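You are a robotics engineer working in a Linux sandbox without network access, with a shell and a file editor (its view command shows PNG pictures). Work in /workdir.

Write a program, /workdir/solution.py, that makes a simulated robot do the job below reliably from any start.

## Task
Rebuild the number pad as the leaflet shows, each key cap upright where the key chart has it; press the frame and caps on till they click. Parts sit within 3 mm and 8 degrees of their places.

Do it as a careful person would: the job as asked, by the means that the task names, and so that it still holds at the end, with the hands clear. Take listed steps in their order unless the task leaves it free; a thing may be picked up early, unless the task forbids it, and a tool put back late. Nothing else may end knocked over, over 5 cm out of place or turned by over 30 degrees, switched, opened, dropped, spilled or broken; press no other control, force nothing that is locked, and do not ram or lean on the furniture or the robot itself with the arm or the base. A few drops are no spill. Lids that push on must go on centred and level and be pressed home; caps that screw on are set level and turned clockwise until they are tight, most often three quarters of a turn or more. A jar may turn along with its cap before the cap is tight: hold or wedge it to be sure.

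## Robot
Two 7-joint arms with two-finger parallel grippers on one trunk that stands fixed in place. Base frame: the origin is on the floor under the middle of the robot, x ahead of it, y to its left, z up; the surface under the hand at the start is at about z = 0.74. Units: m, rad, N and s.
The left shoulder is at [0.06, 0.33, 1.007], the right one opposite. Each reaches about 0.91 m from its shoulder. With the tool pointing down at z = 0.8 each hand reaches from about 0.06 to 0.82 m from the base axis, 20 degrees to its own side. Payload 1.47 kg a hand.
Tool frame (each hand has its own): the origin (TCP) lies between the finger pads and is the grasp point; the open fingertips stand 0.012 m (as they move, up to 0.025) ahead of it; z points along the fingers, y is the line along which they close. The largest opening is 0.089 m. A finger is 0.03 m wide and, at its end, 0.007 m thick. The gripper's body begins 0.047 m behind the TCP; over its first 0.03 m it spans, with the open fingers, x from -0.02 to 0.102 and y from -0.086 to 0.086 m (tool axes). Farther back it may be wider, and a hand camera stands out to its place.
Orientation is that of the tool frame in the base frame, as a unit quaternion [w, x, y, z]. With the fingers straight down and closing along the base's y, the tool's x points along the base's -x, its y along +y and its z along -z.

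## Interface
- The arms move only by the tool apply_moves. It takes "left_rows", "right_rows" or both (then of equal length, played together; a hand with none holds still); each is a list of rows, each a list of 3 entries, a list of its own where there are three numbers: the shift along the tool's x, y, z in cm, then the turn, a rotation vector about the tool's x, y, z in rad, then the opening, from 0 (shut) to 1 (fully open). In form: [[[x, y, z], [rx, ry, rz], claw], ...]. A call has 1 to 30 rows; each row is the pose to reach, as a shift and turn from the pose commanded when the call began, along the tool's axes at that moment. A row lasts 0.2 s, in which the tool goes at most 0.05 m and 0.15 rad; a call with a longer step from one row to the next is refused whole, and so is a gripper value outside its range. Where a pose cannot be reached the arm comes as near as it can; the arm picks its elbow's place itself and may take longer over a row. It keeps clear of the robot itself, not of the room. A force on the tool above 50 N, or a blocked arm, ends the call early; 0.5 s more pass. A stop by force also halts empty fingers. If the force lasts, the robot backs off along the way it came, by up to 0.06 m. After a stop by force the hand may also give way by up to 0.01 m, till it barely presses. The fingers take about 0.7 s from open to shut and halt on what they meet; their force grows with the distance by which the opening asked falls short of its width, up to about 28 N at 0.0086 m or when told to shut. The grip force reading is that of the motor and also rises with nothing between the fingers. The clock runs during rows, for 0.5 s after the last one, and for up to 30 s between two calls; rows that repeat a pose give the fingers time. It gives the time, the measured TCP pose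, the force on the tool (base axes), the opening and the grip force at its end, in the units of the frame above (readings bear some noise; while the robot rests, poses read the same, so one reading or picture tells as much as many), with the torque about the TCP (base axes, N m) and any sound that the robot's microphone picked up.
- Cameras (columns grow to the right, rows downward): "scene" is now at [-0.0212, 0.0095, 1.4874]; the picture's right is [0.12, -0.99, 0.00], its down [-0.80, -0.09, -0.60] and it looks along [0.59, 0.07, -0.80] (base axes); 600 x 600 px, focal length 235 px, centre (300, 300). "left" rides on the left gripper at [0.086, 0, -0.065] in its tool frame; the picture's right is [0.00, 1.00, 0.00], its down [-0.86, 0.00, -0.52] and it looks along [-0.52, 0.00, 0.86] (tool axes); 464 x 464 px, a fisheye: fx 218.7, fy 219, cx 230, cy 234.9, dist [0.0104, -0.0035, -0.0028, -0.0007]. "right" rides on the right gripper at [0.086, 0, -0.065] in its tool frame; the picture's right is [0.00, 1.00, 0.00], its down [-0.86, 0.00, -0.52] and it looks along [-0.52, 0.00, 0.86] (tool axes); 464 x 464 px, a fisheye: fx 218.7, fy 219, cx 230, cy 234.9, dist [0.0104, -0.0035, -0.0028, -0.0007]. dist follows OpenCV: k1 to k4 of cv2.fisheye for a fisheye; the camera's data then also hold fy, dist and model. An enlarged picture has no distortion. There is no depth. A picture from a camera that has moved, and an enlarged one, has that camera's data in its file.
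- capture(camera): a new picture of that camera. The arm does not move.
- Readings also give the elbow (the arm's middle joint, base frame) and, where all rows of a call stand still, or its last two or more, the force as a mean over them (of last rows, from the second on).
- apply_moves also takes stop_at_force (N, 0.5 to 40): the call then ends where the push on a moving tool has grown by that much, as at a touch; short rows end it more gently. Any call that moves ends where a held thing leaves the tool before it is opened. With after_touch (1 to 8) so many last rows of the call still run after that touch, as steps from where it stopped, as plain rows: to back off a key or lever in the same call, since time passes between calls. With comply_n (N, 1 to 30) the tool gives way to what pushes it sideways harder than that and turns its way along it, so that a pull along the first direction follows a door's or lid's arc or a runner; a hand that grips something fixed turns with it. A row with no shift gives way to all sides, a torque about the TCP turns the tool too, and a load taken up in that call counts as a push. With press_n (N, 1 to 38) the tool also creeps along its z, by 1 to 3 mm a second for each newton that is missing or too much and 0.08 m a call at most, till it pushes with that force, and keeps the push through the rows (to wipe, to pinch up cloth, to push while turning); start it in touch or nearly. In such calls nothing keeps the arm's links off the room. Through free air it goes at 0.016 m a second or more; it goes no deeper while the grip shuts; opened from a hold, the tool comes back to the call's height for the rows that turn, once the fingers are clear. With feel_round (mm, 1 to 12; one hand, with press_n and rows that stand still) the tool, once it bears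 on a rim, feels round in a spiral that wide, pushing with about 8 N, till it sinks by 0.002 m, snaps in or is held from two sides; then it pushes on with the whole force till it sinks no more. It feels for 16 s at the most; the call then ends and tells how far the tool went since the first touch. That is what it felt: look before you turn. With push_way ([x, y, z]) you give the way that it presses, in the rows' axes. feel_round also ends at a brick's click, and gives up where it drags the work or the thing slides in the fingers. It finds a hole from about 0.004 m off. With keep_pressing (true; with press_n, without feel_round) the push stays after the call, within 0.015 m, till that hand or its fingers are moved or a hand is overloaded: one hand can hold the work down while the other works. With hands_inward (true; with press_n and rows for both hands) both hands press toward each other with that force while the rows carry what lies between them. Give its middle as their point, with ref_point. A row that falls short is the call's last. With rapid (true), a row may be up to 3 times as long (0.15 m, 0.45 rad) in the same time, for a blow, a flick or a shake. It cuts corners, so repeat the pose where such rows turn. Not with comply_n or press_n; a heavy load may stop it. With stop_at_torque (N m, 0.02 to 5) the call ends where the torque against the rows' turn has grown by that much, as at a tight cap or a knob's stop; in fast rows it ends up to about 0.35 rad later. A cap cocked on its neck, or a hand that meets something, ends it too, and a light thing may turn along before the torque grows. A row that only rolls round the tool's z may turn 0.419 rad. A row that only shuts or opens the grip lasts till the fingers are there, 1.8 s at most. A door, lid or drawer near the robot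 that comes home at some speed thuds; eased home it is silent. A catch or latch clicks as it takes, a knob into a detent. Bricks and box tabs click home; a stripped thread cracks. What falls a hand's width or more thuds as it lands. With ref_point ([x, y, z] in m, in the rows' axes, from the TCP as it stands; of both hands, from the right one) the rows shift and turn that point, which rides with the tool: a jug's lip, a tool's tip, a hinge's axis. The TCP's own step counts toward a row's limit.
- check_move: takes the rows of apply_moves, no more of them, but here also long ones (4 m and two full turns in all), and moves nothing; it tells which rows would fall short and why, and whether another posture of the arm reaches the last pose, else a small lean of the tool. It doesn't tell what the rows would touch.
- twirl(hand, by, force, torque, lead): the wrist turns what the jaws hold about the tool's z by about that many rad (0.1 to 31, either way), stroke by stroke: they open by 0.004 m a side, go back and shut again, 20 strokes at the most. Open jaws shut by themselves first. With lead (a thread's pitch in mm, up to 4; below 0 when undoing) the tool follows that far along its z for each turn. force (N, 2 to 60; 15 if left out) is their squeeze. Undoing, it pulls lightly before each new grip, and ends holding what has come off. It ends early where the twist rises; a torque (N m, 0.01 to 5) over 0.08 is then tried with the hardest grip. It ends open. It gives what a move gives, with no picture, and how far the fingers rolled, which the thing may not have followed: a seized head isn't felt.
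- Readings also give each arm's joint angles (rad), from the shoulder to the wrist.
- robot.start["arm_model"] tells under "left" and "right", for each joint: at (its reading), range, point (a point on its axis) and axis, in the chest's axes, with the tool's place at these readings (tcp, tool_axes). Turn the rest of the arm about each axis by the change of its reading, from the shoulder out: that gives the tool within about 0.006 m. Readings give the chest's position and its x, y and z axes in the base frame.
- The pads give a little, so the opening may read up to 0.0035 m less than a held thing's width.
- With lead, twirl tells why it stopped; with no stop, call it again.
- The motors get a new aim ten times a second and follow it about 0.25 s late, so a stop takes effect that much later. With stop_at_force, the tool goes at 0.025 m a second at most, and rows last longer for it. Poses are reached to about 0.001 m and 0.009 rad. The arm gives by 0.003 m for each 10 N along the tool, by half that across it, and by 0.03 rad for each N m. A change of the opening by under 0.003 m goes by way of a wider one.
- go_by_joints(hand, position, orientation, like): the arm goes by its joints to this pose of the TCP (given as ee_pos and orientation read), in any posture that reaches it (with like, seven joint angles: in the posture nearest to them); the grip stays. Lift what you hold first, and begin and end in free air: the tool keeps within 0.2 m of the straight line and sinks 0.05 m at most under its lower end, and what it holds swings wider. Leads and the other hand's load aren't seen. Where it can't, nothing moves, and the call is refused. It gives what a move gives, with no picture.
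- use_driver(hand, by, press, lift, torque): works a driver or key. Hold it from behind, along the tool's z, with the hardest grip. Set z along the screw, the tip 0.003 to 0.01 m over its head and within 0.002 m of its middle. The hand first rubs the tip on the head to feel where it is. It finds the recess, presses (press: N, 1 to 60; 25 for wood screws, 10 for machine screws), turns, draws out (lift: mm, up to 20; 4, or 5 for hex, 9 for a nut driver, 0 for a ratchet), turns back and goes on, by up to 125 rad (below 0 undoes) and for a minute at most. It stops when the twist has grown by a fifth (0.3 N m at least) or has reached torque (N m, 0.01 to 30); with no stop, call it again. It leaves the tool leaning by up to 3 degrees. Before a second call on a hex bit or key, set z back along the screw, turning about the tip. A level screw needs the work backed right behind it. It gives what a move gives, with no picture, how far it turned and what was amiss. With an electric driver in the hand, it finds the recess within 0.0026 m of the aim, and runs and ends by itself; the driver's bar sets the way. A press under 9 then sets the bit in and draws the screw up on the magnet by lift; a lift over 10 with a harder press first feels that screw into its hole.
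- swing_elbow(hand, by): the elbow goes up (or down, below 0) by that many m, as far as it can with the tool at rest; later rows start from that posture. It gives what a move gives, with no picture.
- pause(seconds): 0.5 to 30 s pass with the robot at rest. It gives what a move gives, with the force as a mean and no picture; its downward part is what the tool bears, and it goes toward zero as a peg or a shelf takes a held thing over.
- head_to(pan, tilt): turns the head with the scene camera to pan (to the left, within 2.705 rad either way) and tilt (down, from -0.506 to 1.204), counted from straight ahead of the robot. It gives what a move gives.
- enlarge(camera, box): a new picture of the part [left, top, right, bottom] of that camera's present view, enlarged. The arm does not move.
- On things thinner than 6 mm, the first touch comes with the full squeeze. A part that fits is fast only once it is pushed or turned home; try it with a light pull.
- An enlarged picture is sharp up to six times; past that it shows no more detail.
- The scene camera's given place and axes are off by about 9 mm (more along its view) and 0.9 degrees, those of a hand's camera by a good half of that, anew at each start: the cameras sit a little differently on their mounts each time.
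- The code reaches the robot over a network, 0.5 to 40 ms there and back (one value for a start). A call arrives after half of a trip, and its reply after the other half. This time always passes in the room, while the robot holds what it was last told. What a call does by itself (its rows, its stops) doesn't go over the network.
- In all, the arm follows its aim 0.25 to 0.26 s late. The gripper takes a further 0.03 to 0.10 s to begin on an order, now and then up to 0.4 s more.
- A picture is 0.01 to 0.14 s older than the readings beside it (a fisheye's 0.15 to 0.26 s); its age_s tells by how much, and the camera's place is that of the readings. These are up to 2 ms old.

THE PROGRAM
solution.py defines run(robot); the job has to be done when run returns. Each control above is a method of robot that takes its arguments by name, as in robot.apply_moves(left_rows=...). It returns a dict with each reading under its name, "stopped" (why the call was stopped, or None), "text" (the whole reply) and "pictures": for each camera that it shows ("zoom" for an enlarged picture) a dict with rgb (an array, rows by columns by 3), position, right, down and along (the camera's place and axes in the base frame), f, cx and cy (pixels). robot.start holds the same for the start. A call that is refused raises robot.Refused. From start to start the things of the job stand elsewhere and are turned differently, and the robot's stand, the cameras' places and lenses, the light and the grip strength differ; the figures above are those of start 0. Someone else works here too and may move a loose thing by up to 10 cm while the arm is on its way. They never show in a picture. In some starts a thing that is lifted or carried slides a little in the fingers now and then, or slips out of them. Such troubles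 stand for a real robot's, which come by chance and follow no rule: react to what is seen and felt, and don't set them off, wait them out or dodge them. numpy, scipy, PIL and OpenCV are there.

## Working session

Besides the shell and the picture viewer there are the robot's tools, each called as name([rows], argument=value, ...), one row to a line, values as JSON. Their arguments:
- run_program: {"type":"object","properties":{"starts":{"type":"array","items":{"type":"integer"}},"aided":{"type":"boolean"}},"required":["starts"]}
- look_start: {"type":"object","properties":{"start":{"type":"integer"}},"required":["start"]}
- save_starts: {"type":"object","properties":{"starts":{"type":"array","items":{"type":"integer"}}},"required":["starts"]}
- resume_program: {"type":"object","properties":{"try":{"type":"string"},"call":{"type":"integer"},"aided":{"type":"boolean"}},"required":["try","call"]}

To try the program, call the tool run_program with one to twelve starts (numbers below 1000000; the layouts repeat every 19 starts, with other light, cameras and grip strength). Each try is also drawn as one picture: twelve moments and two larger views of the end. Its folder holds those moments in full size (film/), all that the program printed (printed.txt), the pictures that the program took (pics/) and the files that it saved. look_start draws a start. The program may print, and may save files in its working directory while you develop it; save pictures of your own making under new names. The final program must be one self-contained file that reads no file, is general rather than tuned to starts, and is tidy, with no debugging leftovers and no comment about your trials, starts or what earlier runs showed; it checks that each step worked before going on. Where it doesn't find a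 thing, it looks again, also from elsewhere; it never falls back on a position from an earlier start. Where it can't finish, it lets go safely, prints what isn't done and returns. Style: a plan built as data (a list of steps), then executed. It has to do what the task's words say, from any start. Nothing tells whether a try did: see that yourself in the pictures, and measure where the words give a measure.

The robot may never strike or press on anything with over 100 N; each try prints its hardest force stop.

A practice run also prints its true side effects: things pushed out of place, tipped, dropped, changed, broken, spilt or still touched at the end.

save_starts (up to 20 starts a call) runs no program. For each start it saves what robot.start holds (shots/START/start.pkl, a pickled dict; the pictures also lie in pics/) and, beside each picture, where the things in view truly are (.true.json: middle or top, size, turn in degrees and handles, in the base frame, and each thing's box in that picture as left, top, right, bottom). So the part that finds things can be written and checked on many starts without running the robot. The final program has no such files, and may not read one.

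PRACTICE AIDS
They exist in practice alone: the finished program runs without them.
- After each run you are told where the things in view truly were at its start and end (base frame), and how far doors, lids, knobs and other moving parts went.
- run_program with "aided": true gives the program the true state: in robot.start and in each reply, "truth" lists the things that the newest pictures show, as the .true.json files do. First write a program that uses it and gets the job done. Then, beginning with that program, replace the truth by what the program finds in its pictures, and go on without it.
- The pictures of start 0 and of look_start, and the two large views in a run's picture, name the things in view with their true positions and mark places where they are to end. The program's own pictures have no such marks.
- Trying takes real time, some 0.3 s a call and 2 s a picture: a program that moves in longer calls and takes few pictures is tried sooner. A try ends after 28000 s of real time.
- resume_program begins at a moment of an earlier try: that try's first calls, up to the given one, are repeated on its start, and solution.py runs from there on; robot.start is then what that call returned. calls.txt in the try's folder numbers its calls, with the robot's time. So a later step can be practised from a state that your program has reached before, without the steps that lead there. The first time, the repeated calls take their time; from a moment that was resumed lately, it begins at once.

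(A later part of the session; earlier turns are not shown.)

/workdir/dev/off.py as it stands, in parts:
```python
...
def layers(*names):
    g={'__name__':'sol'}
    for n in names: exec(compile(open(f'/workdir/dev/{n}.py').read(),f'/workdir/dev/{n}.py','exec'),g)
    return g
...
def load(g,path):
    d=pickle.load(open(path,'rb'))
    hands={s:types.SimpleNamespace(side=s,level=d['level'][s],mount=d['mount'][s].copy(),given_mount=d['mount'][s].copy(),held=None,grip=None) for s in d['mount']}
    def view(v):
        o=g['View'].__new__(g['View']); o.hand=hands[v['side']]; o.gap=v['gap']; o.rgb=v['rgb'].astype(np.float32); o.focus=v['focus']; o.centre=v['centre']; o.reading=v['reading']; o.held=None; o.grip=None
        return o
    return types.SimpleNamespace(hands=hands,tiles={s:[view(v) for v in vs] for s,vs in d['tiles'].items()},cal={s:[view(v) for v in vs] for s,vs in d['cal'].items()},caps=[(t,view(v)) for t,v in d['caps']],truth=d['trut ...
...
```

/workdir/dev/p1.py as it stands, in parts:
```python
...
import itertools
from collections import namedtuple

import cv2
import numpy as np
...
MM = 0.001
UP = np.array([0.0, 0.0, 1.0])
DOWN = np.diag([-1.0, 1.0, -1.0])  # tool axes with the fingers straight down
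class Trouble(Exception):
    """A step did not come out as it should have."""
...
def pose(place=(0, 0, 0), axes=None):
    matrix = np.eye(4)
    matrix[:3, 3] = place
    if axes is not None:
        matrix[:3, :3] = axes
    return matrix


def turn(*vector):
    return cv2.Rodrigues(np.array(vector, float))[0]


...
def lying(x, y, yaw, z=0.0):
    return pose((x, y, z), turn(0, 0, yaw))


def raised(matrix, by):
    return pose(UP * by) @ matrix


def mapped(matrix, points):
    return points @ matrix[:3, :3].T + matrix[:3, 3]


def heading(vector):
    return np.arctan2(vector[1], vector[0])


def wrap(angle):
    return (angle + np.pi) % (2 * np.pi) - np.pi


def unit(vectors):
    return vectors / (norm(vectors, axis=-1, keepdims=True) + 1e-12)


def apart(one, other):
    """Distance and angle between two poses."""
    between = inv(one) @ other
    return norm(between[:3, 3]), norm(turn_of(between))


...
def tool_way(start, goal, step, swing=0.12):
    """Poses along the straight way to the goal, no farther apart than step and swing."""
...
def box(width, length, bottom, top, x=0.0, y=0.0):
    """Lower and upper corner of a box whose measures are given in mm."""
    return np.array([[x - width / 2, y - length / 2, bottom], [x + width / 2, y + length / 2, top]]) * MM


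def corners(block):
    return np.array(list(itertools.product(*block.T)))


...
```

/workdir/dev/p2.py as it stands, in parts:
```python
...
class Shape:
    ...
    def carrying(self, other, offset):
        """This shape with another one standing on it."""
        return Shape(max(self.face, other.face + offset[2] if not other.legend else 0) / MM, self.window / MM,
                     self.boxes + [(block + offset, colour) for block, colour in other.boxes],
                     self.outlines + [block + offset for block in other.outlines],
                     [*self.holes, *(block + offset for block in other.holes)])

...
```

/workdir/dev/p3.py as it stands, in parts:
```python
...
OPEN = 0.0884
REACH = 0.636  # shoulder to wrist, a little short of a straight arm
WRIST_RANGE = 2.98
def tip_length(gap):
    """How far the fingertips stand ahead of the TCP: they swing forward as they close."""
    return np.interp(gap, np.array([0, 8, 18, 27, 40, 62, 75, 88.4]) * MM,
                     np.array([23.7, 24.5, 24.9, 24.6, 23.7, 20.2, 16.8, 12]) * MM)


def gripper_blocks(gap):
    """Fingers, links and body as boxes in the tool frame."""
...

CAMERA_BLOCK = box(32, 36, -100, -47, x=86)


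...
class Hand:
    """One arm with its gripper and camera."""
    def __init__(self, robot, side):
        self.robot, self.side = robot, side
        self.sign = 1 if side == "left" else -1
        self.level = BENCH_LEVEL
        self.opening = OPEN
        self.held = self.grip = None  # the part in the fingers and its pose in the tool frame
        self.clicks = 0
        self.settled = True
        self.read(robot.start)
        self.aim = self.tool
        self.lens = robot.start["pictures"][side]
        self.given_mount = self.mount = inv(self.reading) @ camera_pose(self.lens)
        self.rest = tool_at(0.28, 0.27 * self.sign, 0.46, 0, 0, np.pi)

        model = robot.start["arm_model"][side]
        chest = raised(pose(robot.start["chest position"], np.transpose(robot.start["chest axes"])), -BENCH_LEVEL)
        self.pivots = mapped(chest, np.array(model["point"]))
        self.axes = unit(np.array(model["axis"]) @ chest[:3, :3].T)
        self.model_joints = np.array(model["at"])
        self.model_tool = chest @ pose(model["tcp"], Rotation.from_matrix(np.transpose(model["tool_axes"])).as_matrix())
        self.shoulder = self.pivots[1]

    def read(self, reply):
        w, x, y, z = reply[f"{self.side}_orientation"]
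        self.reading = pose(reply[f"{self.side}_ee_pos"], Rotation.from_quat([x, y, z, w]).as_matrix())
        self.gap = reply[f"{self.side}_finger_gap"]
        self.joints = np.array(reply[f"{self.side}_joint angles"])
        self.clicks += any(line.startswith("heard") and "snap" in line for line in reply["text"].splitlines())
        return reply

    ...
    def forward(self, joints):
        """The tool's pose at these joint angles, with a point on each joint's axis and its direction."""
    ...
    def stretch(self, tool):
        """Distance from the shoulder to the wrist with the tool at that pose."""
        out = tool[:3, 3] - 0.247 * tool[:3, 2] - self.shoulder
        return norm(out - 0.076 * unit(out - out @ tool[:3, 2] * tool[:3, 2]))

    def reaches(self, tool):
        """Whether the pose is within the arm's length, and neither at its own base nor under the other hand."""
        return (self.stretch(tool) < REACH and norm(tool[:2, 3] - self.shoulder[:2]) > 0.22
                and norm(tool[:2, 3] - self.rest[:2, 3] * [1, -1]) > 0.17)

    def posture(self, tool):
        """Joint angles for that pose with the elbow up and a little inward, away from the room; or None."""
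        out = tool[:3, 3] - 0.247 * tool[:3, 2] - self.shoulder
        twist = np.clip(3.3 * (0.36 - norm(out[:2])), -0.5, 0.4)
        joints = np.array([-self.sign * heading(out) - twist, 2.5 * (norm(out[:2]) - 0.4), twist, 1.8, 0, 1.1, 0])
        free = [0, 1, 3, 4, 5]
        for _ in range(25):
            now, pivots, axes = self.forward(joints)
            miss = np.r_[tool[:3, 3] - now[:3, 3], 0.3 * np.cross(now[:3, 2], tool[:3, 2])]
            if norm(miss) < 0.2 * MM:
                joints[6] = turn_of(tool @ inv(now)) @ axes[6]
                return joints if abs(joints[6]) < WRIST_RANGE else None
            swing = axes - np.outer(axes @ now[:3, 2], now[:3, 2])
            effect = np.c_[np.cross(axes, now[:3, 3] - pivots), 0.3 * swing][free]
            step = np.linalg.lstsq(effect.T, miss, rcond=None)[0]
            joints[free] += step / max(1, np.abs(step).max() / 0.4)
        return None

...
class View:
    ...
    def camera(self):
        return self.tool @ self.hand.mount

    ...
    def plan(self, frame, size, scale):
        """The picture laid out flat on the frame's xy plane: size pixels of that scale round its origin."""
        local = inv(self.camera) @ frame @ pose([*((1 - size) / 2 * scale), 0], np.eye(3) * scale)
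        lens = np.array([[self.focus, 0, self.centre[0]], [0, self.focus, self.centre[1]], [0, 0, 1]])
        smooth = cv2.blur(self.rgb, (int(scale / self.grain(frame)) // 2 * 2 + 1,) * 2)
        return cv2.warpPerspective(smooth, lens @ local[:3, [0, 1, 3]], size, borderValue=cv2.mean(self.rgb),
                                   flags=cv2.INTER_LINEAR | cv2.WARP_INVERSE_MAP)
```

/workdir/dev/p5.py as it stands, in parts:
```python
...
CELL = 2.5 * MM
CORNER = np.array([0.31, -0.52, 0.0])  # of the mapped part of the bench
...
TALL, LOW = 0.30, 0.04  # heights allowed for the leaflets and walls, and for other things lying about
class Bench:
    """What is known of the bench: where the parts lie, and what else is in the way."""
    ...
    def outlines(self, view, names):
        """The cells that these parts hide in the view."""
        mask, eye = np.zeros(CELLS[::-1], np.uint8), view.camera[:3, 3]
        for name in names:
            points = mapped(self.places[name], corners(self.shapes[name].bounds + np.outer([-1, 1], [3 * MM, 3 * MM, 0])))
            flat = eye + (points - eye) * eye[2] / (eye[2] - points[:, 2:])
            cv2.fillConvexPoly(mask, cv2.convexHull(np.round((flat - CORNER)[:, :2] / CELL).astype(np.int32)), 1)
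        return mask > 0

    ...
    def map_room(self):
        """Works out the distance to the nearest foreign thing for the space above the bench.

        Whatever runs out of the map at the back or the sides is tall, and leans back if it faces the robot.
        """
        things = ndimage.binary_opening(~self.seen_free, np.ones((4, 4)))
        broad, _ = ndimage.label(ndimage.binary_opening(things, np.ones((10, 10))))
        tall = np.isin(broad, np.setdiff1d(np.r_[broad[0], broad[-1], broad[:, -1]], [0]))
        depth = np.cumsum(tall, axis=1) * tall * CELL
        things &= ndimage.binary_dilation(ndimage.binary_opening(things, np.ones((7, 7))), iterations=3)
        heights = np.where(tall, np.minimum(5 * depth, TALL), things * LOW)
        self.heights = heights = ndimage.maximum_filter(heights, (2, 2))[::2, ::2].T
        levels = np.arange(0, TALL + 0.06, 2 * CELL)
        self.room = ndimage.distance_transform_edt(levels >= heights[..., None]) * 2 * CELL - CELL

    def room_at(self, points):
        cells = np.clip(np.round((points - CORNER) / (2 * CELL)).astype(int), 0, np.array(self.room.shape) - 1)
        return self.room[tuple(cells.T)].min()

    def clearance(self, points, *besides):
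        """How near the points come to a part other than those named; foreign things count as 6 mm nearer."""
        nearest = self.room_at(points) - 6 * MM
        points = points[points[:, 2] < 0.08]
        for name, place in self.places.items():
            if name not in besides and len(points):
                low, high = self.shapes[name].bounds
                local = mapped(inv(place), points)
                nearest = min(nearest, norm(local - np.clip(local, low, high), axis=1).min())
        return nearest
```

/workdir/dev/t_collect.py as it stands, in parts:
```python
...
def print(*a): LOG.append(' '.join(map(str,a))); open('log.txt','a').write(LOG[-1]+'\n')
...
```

View /tmp/m.png

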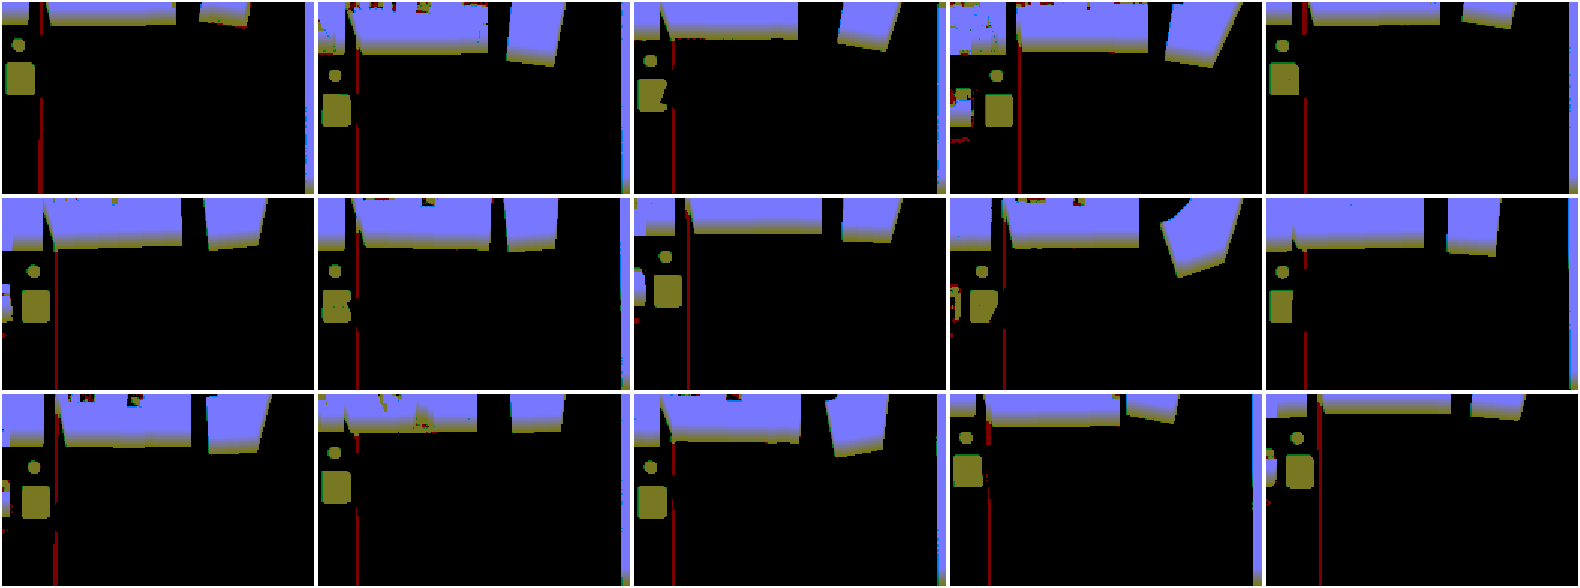

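```bash
cd /workdir; python3 - <<'EOF'
s=open('dev/p5.py').read()
s=s.replace('''        tall = np.isin(broad, np.setdiff1d(np.r_[broad[0], broad[-1], broad[:, -1]], [0]))
        depth = np.cumsum(tall, axis=1) * tall * CELL
''','''        tall = np.isin(broad, np.setdiff1d(np.r_[broad[0], broad[-1], broad[:, -25:].ravel()], [0]))
        depth = np.cumsum(np.maximum.accumulate(tall, axis=1), axis=1) * CELL
''').replace("np.where(tall, np.minimum(5 * depth, TALL), things * LOW)","np.where(depth > 0, np.minimum(5 * depth, TALL), things * LOW)")
s=s.replace('''            points = mapped(self.places[name], corners(self.shapes[name].bounds + np.outer([-1, 1], [3 * MM, 3 * MM, 0])))
            flat = eye + (points - eye) * eye[2] / (eye[2] - points[:, 2:])
            cv2.fillConvexPoly(mask, cv2.convexHull(np.round((flat - CORNER)[:, :2] / CELL).astype(np.int32)), 1)
''','''            for block in self.shapes[name].blocks:
                points = mapped(self.places[name], corners(widened(block, 3 * MM)))
                flat = eye + (points - eye) * eye[2] / (eye[2] - points[:, 2:])
                cv2.fillConvexPoly(mask, cv2.convexHull(np.round((flat - CORNER)[:, :2] / CELL).astype(np.int32)), 1)
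''')
open('dev/p5.py','w').write(s)
s=open('dev/p1.py').read()
s=s.replace('''def corners(block):''','''def widened(block, by):
    return block + np.outer([-by, by], [1, 1, 0])


def corners(block):''')
s=s.replace('''def mapped(matrix''','''def backed(tool, height):
    """The tool drawn back along its fingers till it stands that much higher."""
    return tool @ pose(UP * height / tool[2, 2])


def mapped(matrix''')
s=s.replace('from collections import namedtuple\n','from collections import namedtuple\nfrom functools import lru_cache\n')
open('dev/p1.py','w').write(s)
s=open('dev/p3.py').read()
s=s.replace('''CAMERA_BLOCK = box(32, 36, -100, -47, x=86)
''','''@lru_cache
def gripper_skin(gap):
    return skin(gripper_blocks(gap) + [box(32, 36, -100, -47, x=86)])
''')
s=s.replace('''    def reaches(self, tool):
        """Whether the pose is within the arm's length, and neither at its own base nor under the other hand."""
        return (self.stretch(tool) < REACH and norm(tool[:2, 3] - self.shoulder[:2]) > 0.22
                and norm(tool[:2, 3] - self.rest[:2, 3] * [1, -1]) > 0.17)
''','''    def reaches(self, tool, spare=0.0):
        """Whether the arm can take this pose, away from its own base and from the other hand."""
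        if (self.stretch(tool) > REACH - spare or norm(tool[:2, 3] - self.shoulder[:2]) < 0.22
                or norm(tool[:2, 3] - self.rest[:2, 3] * [1, -1]) < 0.17):
            return False
        joints = self.posture(tool)
        return joints is not None and abs(joints[6]) < WRIST_RANGE

    def skin(self):
        """Points on the hand and on what it holds, in the tool frame."""
        own = gripper_skin(round(self.gap, 3))
        return own if self.held is None else np.vstack([own, mapped(self.grip, self.held.skin)])

    def screens(self):
        """What the hand puts in the way of its own camera."""
        own = [(self.tool, gripper_blocks(self.gap))]
        return own if self.held is None else own + [(self.tool @ self.grip, self.held.blocks)]
''').replace("return joints if abs(joints[6]) < WRIST_RANGE else None","return joints")
s=s.replace("# the part in the fingers and its pose in the tool frame","# the shape in the fingers and its pose in the tool frame")
open('dev/p3.py','w').write(s)
EOF
cat > dev/p6.py <<'EOF'


# ------------------------------------------------------------------------------------------- grips

Grip = namedtuple("Grip", "tool width opening rank final")  # final: it also suits fitting the part to the pad
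KEYS = list(STEMS)
ALONG, ACROSS = (0, np.pi), (np.pi / 2, -np.pi / 2)  # the fingers close along the part's y, or along its x
LOOK, LIFT = 0.085, 0.035  # how far above a part the hand stands to look at it, and to carry it


def grip_at(x, y, low, yaw, width, play, rank, lean=0.0, final=True):
    """A grip in the part's frame, in mm: the fingertips come down to low, leaning about their line of closing."""
    axes = turn(0, 0, yaw) @ DOWN @ turn(0, lean, 0)
    shift = min(10, 25 * abs(lean))  # leaning fingers hold with their lower corner
    tips = np.array([x, y, low + (15 - shift) * abs(np.sin(lean))]) + np.sign(axes[2, 0]) * shift * axes[:, 0]
    tool = pose(tips * MM - tip_length(width * MM) * axes[:, 2], axes)
    return Grip(tool, width * MM, min((width + play) * MM, OPEN), rank + 4 * abs(lean), final and not lean)


def grips(name):
    """The ways to hold a part."""
    leans = [0.15, -0.15, 0.3, -0.3, 0.45, -0.45, 0.6, -0.6, 0.75, -0.75]
    if name in KEYS:
        # The fingers keep off the cap's left neighbour, and in the top row above the NUM block.
        shifts = (5, 7) if any(name in row[1:] for row in CHART) else (0, -5, 5)
        low, width = (8, 16.5) if name in CHART[0] else (2, 18)
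        sides = [(yaw, 18) for yaw in ALONG] + [(yaw, SHAPES[name].size[0] / MM) for yaw in ACROSS]
        return ([grip_at(x, 0, low, yaw, width, 18 - width + play, order / 4 + (play < 12))
                 for order, x in enumerate(shifts) for yaw in ALONG for play in (12, 7)]
                + [grip_at(x * np.cos(yaw), x * np.sin(yaw), 2, yaw, width, play, bool(x) + (play < 12), lean, False)
                   for yaw, width in sides for play in (12, 7)
                   for x, lean in [(0, 0), (7, 0), (-7, 0), *((0, lean) for lean in leans)]])
    low, width, spots = {"case": (2, 86, (0, 10, -10)), "board": (1, 59, (0, 20, -20, 40, -40)),
                         "frame": (3, 86.2, (0, 20, -20, 40, -40))}[name]
    found = [grip_at(0, y, low, yaw, width, 11, abs(y) / 20, lean) for y in spots for yaw in ACROSS for lean in [0, *leans[:6]]]
    if name == "frame":
        found += [grip_at(0, 81, 15, yaw, 54, 12, 2.5, lean) for yaw in ACROSS for lean in [0, *leans[:6]]]
    return found


class Planner:
    """Chooses hands, grips, free spots and ways from what is known of the bench."""

    def __init__(self, bench, hands):
        self.bench, self.hands = bench, hands

    def room_for(self, hand, tool, opening, heights, *besides, spare=4 * MM):
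        """The clearance of the hand on its way down to that pose from these heights; negative if it can't go there."""
        stops = [backed(tool, height) for height in heights]
        if not all(hand.reaches(stop, spare) for stop in (stops[0], stops[-1])):
            return -1.0
        points = gripper_skin(round(opening, 3))
        if mapped(tool, points[points[:, 2] < -0.02])[:, 2].min() < 8 * MM:
            return -1.0
        return min(self.bench.clearance(mapped(stop, points), *besides) for stop in stops)

    def room_to_pick(self, hand, name, grip, place):
        return self.room_for(hand, place @ grip.tool, grip.opening, (0, 0.012, 0.035, LOOK), name)

    def room_to_fit(self, hand, name, grip, case, spare=4 * MM):
        seat = case @ pose(SEATS[name])
        return self.room_for(hand, seat @ grip.tool, grip.opening, (0, LIFT), "case", name, spare=spare)

    def picks(self, name, place, final):
        """(hand, grip) for taking the part from that place, best first; if final, those that can also fit it."""
        ranked = []
        for hand, grip in itertools.product(self.hands, grips(name)):
            if final and not grip.final:
                continue
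            room = self.room_to_pick(hand, name, grip, place)
            if final and room > 0:
                room = min(room, self.room_to_fit(hand, name, grip, self.bench.places["case"]))
            if room > 1.5 * MM:
                cost = grip.rank + 15 * MM / room + 25 * max(0, hand.stretch(place @ grip.tool) - 0.58) + 0.5 * hand.resting
                ranked.append((cost, len(ranked), hand, grip))
        return [(hand, grip) for _, _, hand, grip in sorted(ranked)]

    def workable(self, case, names, spare):
        """Whether all these parts could be fitted with the case lying there."""
        return all(any(self.room_to_fit(hand, name, grip, case, spare) > 4 * MM
                       for grip in grips(name) if grip.final and grip.rank < 1 for hand in self.hands) for name in names)

    def free_spots(self, name, near, margin):
        """Places for the part with that margin round it, nearest first."""
        grid = np.stack(np.meshgrid(np.arange(0.38, 0.72, 0.01), np.arange(-0.32, 0.33, 0.01)), -1).reshape(-1, 2)
        for spot in grid[np.argsort(norm(grid - near[:2, 3], axis=1))]:
            place = lying(*spot, heading(near[:, 0]))
            if self.bench.clearance(mapped(place, self.bench.shapes[name].skin), name) > margin:
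                yield place

    def move_aside(self, name, suits):
        """A hand, a grip and a free spot to move the part to, where it suits."""
        here = self.bench.places[name]
        options = self.picks(name, here, final=False)[:6]
        for margin in (0.03, 0.018) if options else ():
            for spot in self.free_spots(name, here, margin):
                able = (option for option in options if self.room_to_pick(option[0], name, option[1], spot) > 5 * MM)
                if suits(spot) and (option := next(able, None)):
                    return *option, spot
        raise Trouble(f"no hand can get at {name} where it lies")

    def way(self, hand, goal):
        """Postures to go through to the goal: the lowest way that keeps clear of everything."""
        last, points = hand.posture(goal), hand.skin()
        if last is None:
            raise Trouble(f"a pose is out of the {hand.side} arm's reach")

        def clearance(joints):
            return min(self.bench.clearance(body := mapped(hand.forward(joints)[0], points)), body[:, 2].min())

        def above(tool, joints, level, inward):
            tool = raised(tool, max(0, level - tool[2, 3]))
            back = pose(unit((hand.shoulder - tool[:3, 3]) * [1, 1, 0]) * 0.01)
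            tool = np.linalg.matrix_power(back, inward if tool[0, 3] > 0.5 else 0) @ tool
            while hand.stretch(tool) > REACH and norm(tool[:2, 3] - hand.shoulder[:2]) > 0.3:
                tool = back @ tool
            found = hand.posture(tool)
            return found if found is None else np.r_[found[:6], np.clip(joints[6] + wrap(found[6] - joints[6]), -3, 3)]

        need = min(0.014, clearance(hand.joints), clearance(last)) - 3 * MM
        for level, inward in [(0, 0), (0.09, 0), (0.12, 0), (0.17, 0), (0.17, 10), (0.26, 10), (0.37, 0), (0.37, 15)]:
            stops = [hand.joints, above(hand.tool, hand.joints, level, inward), above(goal, last, level, inward), last]
            way = None if any(stop is None for stop in stops) else self.hops(hand, stops)
            if way is not None and all(
                    clearance(joints) > need for one, other in zip([hand.joints] + way, way)
                    for joints in np.linspace(one, other, 3 + int(np.abs(other - one) @ [25, 25, 20, 20, 10, 10, 6]))):
                return way
        raise Trouble(f"there is no clear way for the {hand.side} hand")

    @staticmethod
    def hops(hand, stops):
        """Cuts the legs between the postures so short that the joints keep the tool near the straight line."""
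        way = []
        for one, other in zip(stops, stops[1:]):
            start, end = hand.forward(one)[0], hand.forward(other)[0]
            if apart(start, end)[0] < 4 * MM and abs(one[6] - other[6]) < 0.05 and apart(start, end)[1] < 0.05:
                continue
            between = tool_way(start, end, 0.14 if min(start[2, 3], end[2, 3]) < 0.14 else 0.35, np.inf)
            for tool, roll in zip(between, np.linspace(one[6], other[6], len(between) + 1)[1:]):
                joints = hand.posture(tool)
                if joints is None:
                    return None
                way.append(np.r_[joints[:6], roll])
        return way[:-1] + [stops[-1]]
EOF
cat > /tmp/a.py <<'EOF'
import sys; sys.path.insert(0,'/workdir/dev')
from off import *
g=layers('p1','p2','p3','p4','p5','p6'); globals().update(g)
W=pickle.load(open('dev/worlds.pkl','rb'))
st=pickle.load(open('shots/0/start.pkl','rb'))
robot=types.SimpleNamespace(start=st)
for s in ([int(a) for a in sys.argv[1:]] or W):
    H=[Hand(robot,x) for x in ('left','right')]
    for h in H: h.resting=False; h.gap=0.03
    B=Bench(); B.places=dict(W[s][0]); B.seen_free=W[s][1]; B.map_room(); P=Planner(B,H); t0=time.time(); out=[]
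    names=['board','frame']+KEYS
    if not P.workable(B.places['case'],names,4*MM):
        h,gr,spot=P.move_aside('case',lambda c:P.workable(c,names,8*MM)); out.append(f'CASE {h.side[0]} r{gr.rank:.1f} {((spot-B.places["case"])[:2,3]*100).round()}'); B.places['case']=spot
    for n in names:
        o=P.picks(n,B.places[n],True); txt=n
        if not o:
            try: h,gr,spot=P.move_aside(n,lambda c:P.picks(n,c,True))
            except Trouble as e: out.append(f'!!!{n}'); continue
            txt+=f' [STAGE {h.side[0]} r{gr.rank:.1f} room{P.room_to_pick(h,n,gr,B.places[n])*1000:.0f} {((spot-B.places[n])[:2,3]*100).round()}]'; B.places[n]=spot; o=P.picks(n,spot,True)
        h,gr=o[0]; room=P.room_to_pick(h,n,gr,B.places[n])
        if gr.rank>0 or room<0.006 or len(txt)>6: out.append(txt+f' {h.side[0]} r{gr.rank:.1f} room{room*1000:.0f}')
        a=backed(B.places[n]@gr.tool,LIFT); b=backed(B.places['case']@pose(SEATS[n])@gr.tool,LIFT)
        h.joints=h.posture(a); h.reading=raised(a,h.level); h.held=SHAPES[n]; h.grip=inv(gr.tool); h.gap=gr.width; del B.places[n]
        try: w=P.way(h,b)
        except Trouble: out.append(f'NOWAY {n}')
        h.held=None; B.shapes['case']=B.shapes['case'].carrying(SHAPES[n],SEATS[n])
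    print(s,'%.0fs'%(time.time()-t0),'; '.join(out))
EOF
python3 /tmp/a.py 2>&1 | grep -v Warn
```

```text
3 14s frame l r0.0 room6; 7 [STAGE r r0.0 room67 [-8.  8.]] l r0.0 room29; 8 [STAGE l r2.2 room27 [-3.  8.]] l r0.0 room40; 9 [STAGE r r1.2 room17 [-8.  6.]] r r0.0 room17; 4 [STAGE r r2.4 room21 [-11.  -8.]] r r0.0 room16; 5 [STAGE r r2.4 room20 [-12.   1.]] r r1.0 room2; + [STAGE l r2.4 room18 [-10.   8.]] l r0.0 room29; DEL [STAGE r r1.8 room31 [-3. -1.]] r r0.0 room29; ENTER [STAGE l r1.8 room14 [-10.   1.]] l r0.0 room38
19 4s frame l r2.0 room42; 7 [STAGE r r0.0 room24 [-0.  1.]] l r0.0 room17; 9 [STAGE r r3.0 room6 [-3.  0.]] r r0.0 room6; 6 [STAGE l r3.0 room6 [-7.  0.]] l r0.2 room6; 2 [STAGE r r0.6 room17 [-1.  1.]] r r0.0 room3; 0 [STAGE r r1.2 room16 [-0.  1.]] r r0.2 room6
20 3s 9 [STAGE r r3.0 room6 [-12.  -1.]] r r0.0 room21; 5 [STAGE r r1.2 room42 [-3.  0.]] r r0.0 room61; 6 [STAGE l r1.8 room13 [-7.  5.]] l r0.0 room20; 3 r r0.0 room5; 0 [STAGE l r1.2 room41 [-4. -7.]] r r0.5 room30
21 2s CASE r r0.0 [-1. -1.]
22 15s frame l r0.0 room6; 7 [STAGE r r0.0 room67 [-8.  8.]] l r0.0 room28; 8 [STAGE l r2.2 room27 [-3.  8.]] l r0.0 room40; 9 [STAGE r r1.2 room17 [-9.  6.]] r r0.0 room25; 4 [STAGE r r2.4 room17 [-11.  -8.]] r r0.0 room16; 5 [STAGE r r2.4 room20 [-12.   1.]] r r1.0 room2; + [STAGE l r2.4 room22 [-10.   8.]] l r0.0 room29; DEL [STAGE r r1.8 room31 [-3. -1.]] r r0.0 room29; ENTER [STAGE l r1.8 room15 [-10.   1.]] l r0.0 room39
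23 6s board l r0.0 room6; 7 [STAGE r r2.2 room3 [-5. 14.]] l r0.0 room29; 1 [STAGE r r0.0 room16 [ 0. -2.]] r r0.0 room7; 2 [STAGE l r0.0 room14 [-0. -2.]] l r0.0 room6; 0 r r0.5 room7
24 12s 7 [STAGE r r0.6 room18 [-18.   1.]] l r0.0 room24
25 4s CASE l r0.0 [-27.  -2.]; 4 [STAGE l r0.0 room22 [ 0. -0.]] l r1.5 room5; 1 [STAGE r r2.4 room32 [-5. -5.]] r r0.0 room13
26 4s 8 [STAGE r r0.6 room16 [-1. -3.]] r r0.0 room19; 5 [STAGE l r1.8 room6 [-3. -0.]] l r0.0 room16; 2 [STAGE r r1.2 room8 [-3. -2.]] l r1.0 room4
27 4s frame l r0.0 room6; 4 [STAGE l r0.6 room6 [-3. -0.]] l r0.0 room16; 6 r r0.2 room18; 1 [STAGE l r2.4 room6 [-3. -8.]] r r0.0 room10; 2 [STAGE r r1.0 room9 [-7. -2.]] l r0.0 room16; !!!3; + [STAGE r r0.0 room12 [-0. -1.]] r r1.0 room6; DEL l r1.0 room3
28 2s 7 r r0.5 room5; 4 l r0.5 room6
29 2s 7 [STAGE r r1.2 room13 [-4. -6.]] r r0.0 room25; 2 [STAGE l r1.2 room37 [-0.  1.]] l r0.2 room40
30 3s 9 [STAGE l r3.4 room16 [-4.  0.]] l r0.2 room7; 3 l r1.2 room6; + [STAGE r r1.8 room6 [-3. -4.]] r r0.0 room24
31 10s CASE l r0.6 [-26.  13.]; 7 [STAGE l r2.4 room10 [-9. -0.]] l r0.0 room69; 8 [STAGE r r0.6 room17 [-4.  0.]] r r0.0 room23; 4 r r0.2 room35; 2 [STAGE r r1.2 room42 [-7. -0.]] r r0.0 room58; DEL [STAGE r r1.2 room32 [-5. -1.]] r r0.0 room85; ENTER [STAGE r r0.0 room175 [-6.  6.]] l r0.0 room215
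36 3s CASE l r0.6 [-20.   6.]; 7 [STAGE r r3.0 room21 [-11.  -5.]] r r0.0 room20; 9 [STAGE l r3.0 room34 [-11.   3.]] l r0.0 room79; 4 r r0.2 room7; 1 [STAGE r r1.2 room6 [-3.  1.]] r r0.0 room28; 3 [STAGE r r0.6 room45 [-3.  0.]] r r0.0 room39; + l r0.0 room3; DEL [STAGE r r2.4 room36 [-10.   0.]] r r0.0 room56
```

```bash
cd /workdir; python3 - <<'EOF'
s=open('dev/p5.py').read()
s=s.replace("np.minimum(5 * depth, TALL)","np.minimum(3.7 * depth, TALL)").replace("count as 6 mm nearer","count as 4 mm nearer").replace("self.room_at(points) - 6 * MM","self.room_at(points) - 4 * MM")
open('dev/p5.py','w').write(s)
s=open('dev/p6.py').read()
s=s.replace('''for x, lean in [(0, 0), (7, 0), (-7, 0), *((0, lean) for lean in leans)]])''','''for x in (0, 7, -7) for lean in [0, *leans[:2 if x else None]]])''')
s=s.replace('''        """(hand, grip) for taking the part from that place, best first; if final, those that can also fit it."""''','''        """The ways to take the part from that place, best first; if final, those that can also fit it."""''')
s=s.replace('''                ranked.append((cost, len(ranked), hand, grip))
        return [(hand, grip) for _, _, hand, grip in sorted(ranked)]
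''','''                ranked.append(Pick(cost, hand, grip))
        return sorted(ranked, key=lambda pick: pick.cost)

    def handy(self, name, place):
        """Whether the part would be easy to take from there and fit."""
        return any(pick.cost < 2.5 for pick in self.picks(name, place, final=True))
''')
s=s.replace('''KEYS = list(STEMS)
''','''Pick = namedtuple("Pick", "cost hand grip")
KEYS = list(STEMS)
''')
a=s.index('    def move_aside'); b=s.index('    def way(')
s=s[:a]+'''    def spot_for(self, name, pick, suits):
        """The nearest free spot that suits and where this hand can set the part down with this grip; or None."""
        here = self.bench.places[name]
        for spot in self.free_spots(name, here, 0.02):
            if self.room_to_pick(pick.hand, name, pick.grip, spot) > 5 * MM and suits(spot):
                return spot
        return None

'''+s[b:]
open('dev/p6.py','w').write(s)
EOF
python3 - <<'EOF'
s=open('/tmp/a.py').read()
s=s.replace("h,gr,spot=P.move_aside('case',lambda c:P.workable(c,names,8*MM));","h,gr,spot=aside('case',lambda c:P.workable(c,names,8*MM));").replace("P.move_aside(n,lambda c:P.picks(n,c,True))","aside(n,lambda c:P.handy(n,c))").replace("h,gr=o[0]","_,h,gr=o[0]")
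s=s.replace("for s in ([int","""def aside(n,suits):
    for pick in P.picks(n,B.places[n],False)[:8]:
        spot=P.spot_for(n,pick,suits)
        if spot is not None: return pick.hand,pick.grip,spot
    raise Trouble()
for s in ([int""")
open('/tmp/plan.py','w').write(s)
EOF
python3 /tmp/plan.py 3 19 25 27 30 31 36 2>&1 | grep -v Warn
```

```text
3 18s 7 [STAGE r r0.0 room67 [-8.  8.]] l r0.0 room29; 8 [STAGE l r1.2 room27 [-3.  9.]] l r0.0 room49; 9 [STAGE r r1.2 room17 [-7.  4.]] r r0.0 room12; 4 [STAGE r r2.4 room28 [-11.  -7.]] r r0.0 room10; 5 [STAGE r r2.4 room20 [-11.  -2.]] r r0.0 room10; + [STAGE l r2.4 room23 [-10.   8.]] l r0.0 room29; DEL [STAGE r r1.8 room31 [-3. -1.]] r r0.0 room29; ENTER [STAGE l r2.4 room23 [-10.   2.]] l r0.0 room48
19 5s frame l r2.0 room44; 7 [STAGE r r0.0 room24 [-0.  0.]] l r0.5 room21; 9 [STAGE l r2.4 room12 [-3. -1.]] r r0.0 room11; 6 [STAGE l r3.0 room8 [-7.  0.]] l r0.2 room14; 2 [STAGE r r0.0 room21 [-1. -0.]] r r0.0 room8
25 4s CASE l r0.0 [-26.  -1.]; 7 l r0.5 room5; 9 [STAGE l r0.6 room4 [-2.  1.]] l r0.0 room6; 1 [STAGE r r1.8 room20 [-5. -4.]] r r0.0 room11
27 5s 4 l r0.5 room5; 1 [STAGE r r1.6 room7 [-3. -6.]] r r0.0 room9; 2 [STAGE r r1.0 room9 [ 2. -5.]] r r0.0 room8; 3 [STAGE l r2.6 room3 [-1. 10.]] l r0.0 room11; + [STAGE r r0.0 room12 [-0. -2.]] r r0.0 room14; DEL l r1.0 room3
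30 2s 7 r r0.2 room19; 9 [STAGE l r0.0 room8 [-3.  0.]] l r0.2 room8; 3 l r1.2 room6; + [STAGE r r1.8 room14 [-3. -4.]] r r0.0 room24
31 10s CASE l r0.6 [-25.  12.]; 7 [STAGE l r2.4 room14 [-9. -0.]] l r0.0 room76; 8 [STAGE r r0.6 room17 [-4.  0.]] r r0.0 room23; 4 r r0.2 room35; 6 l r0.0 room4; 2 [STAGE r r1.2 room44 [-7. -0.]] r r0.0 room58; DEL [STAGE r r1.2 room37 [-5. -1.]] r r0.0 room92; ENTER [STAGE r r0.0 room177 [-6.  6.]] l r0.0 room217
36 4s CASE l r0.6 [-19.   5.]; 7 [STAGE r r2.4 room14 [-11.  10.]] r r0.0 room10; 9 [STAGE l r2.4 room34 [-11.   3.]] l r0.0 room85; 4 r r0.2 room7; 1 [STAGE r r1.2 room6 [-3.  0.]] r r0.0 room18; 3 [STAGE r r0.6 room45 [-3.  0.]] r r0.0 room39; + [STAGE l r1.6 room8 [ 0. -2.]] l r0.0 room9; DEL [STAGE r r2.4 room38 [-10.   0.]] r r0.0 room56
```

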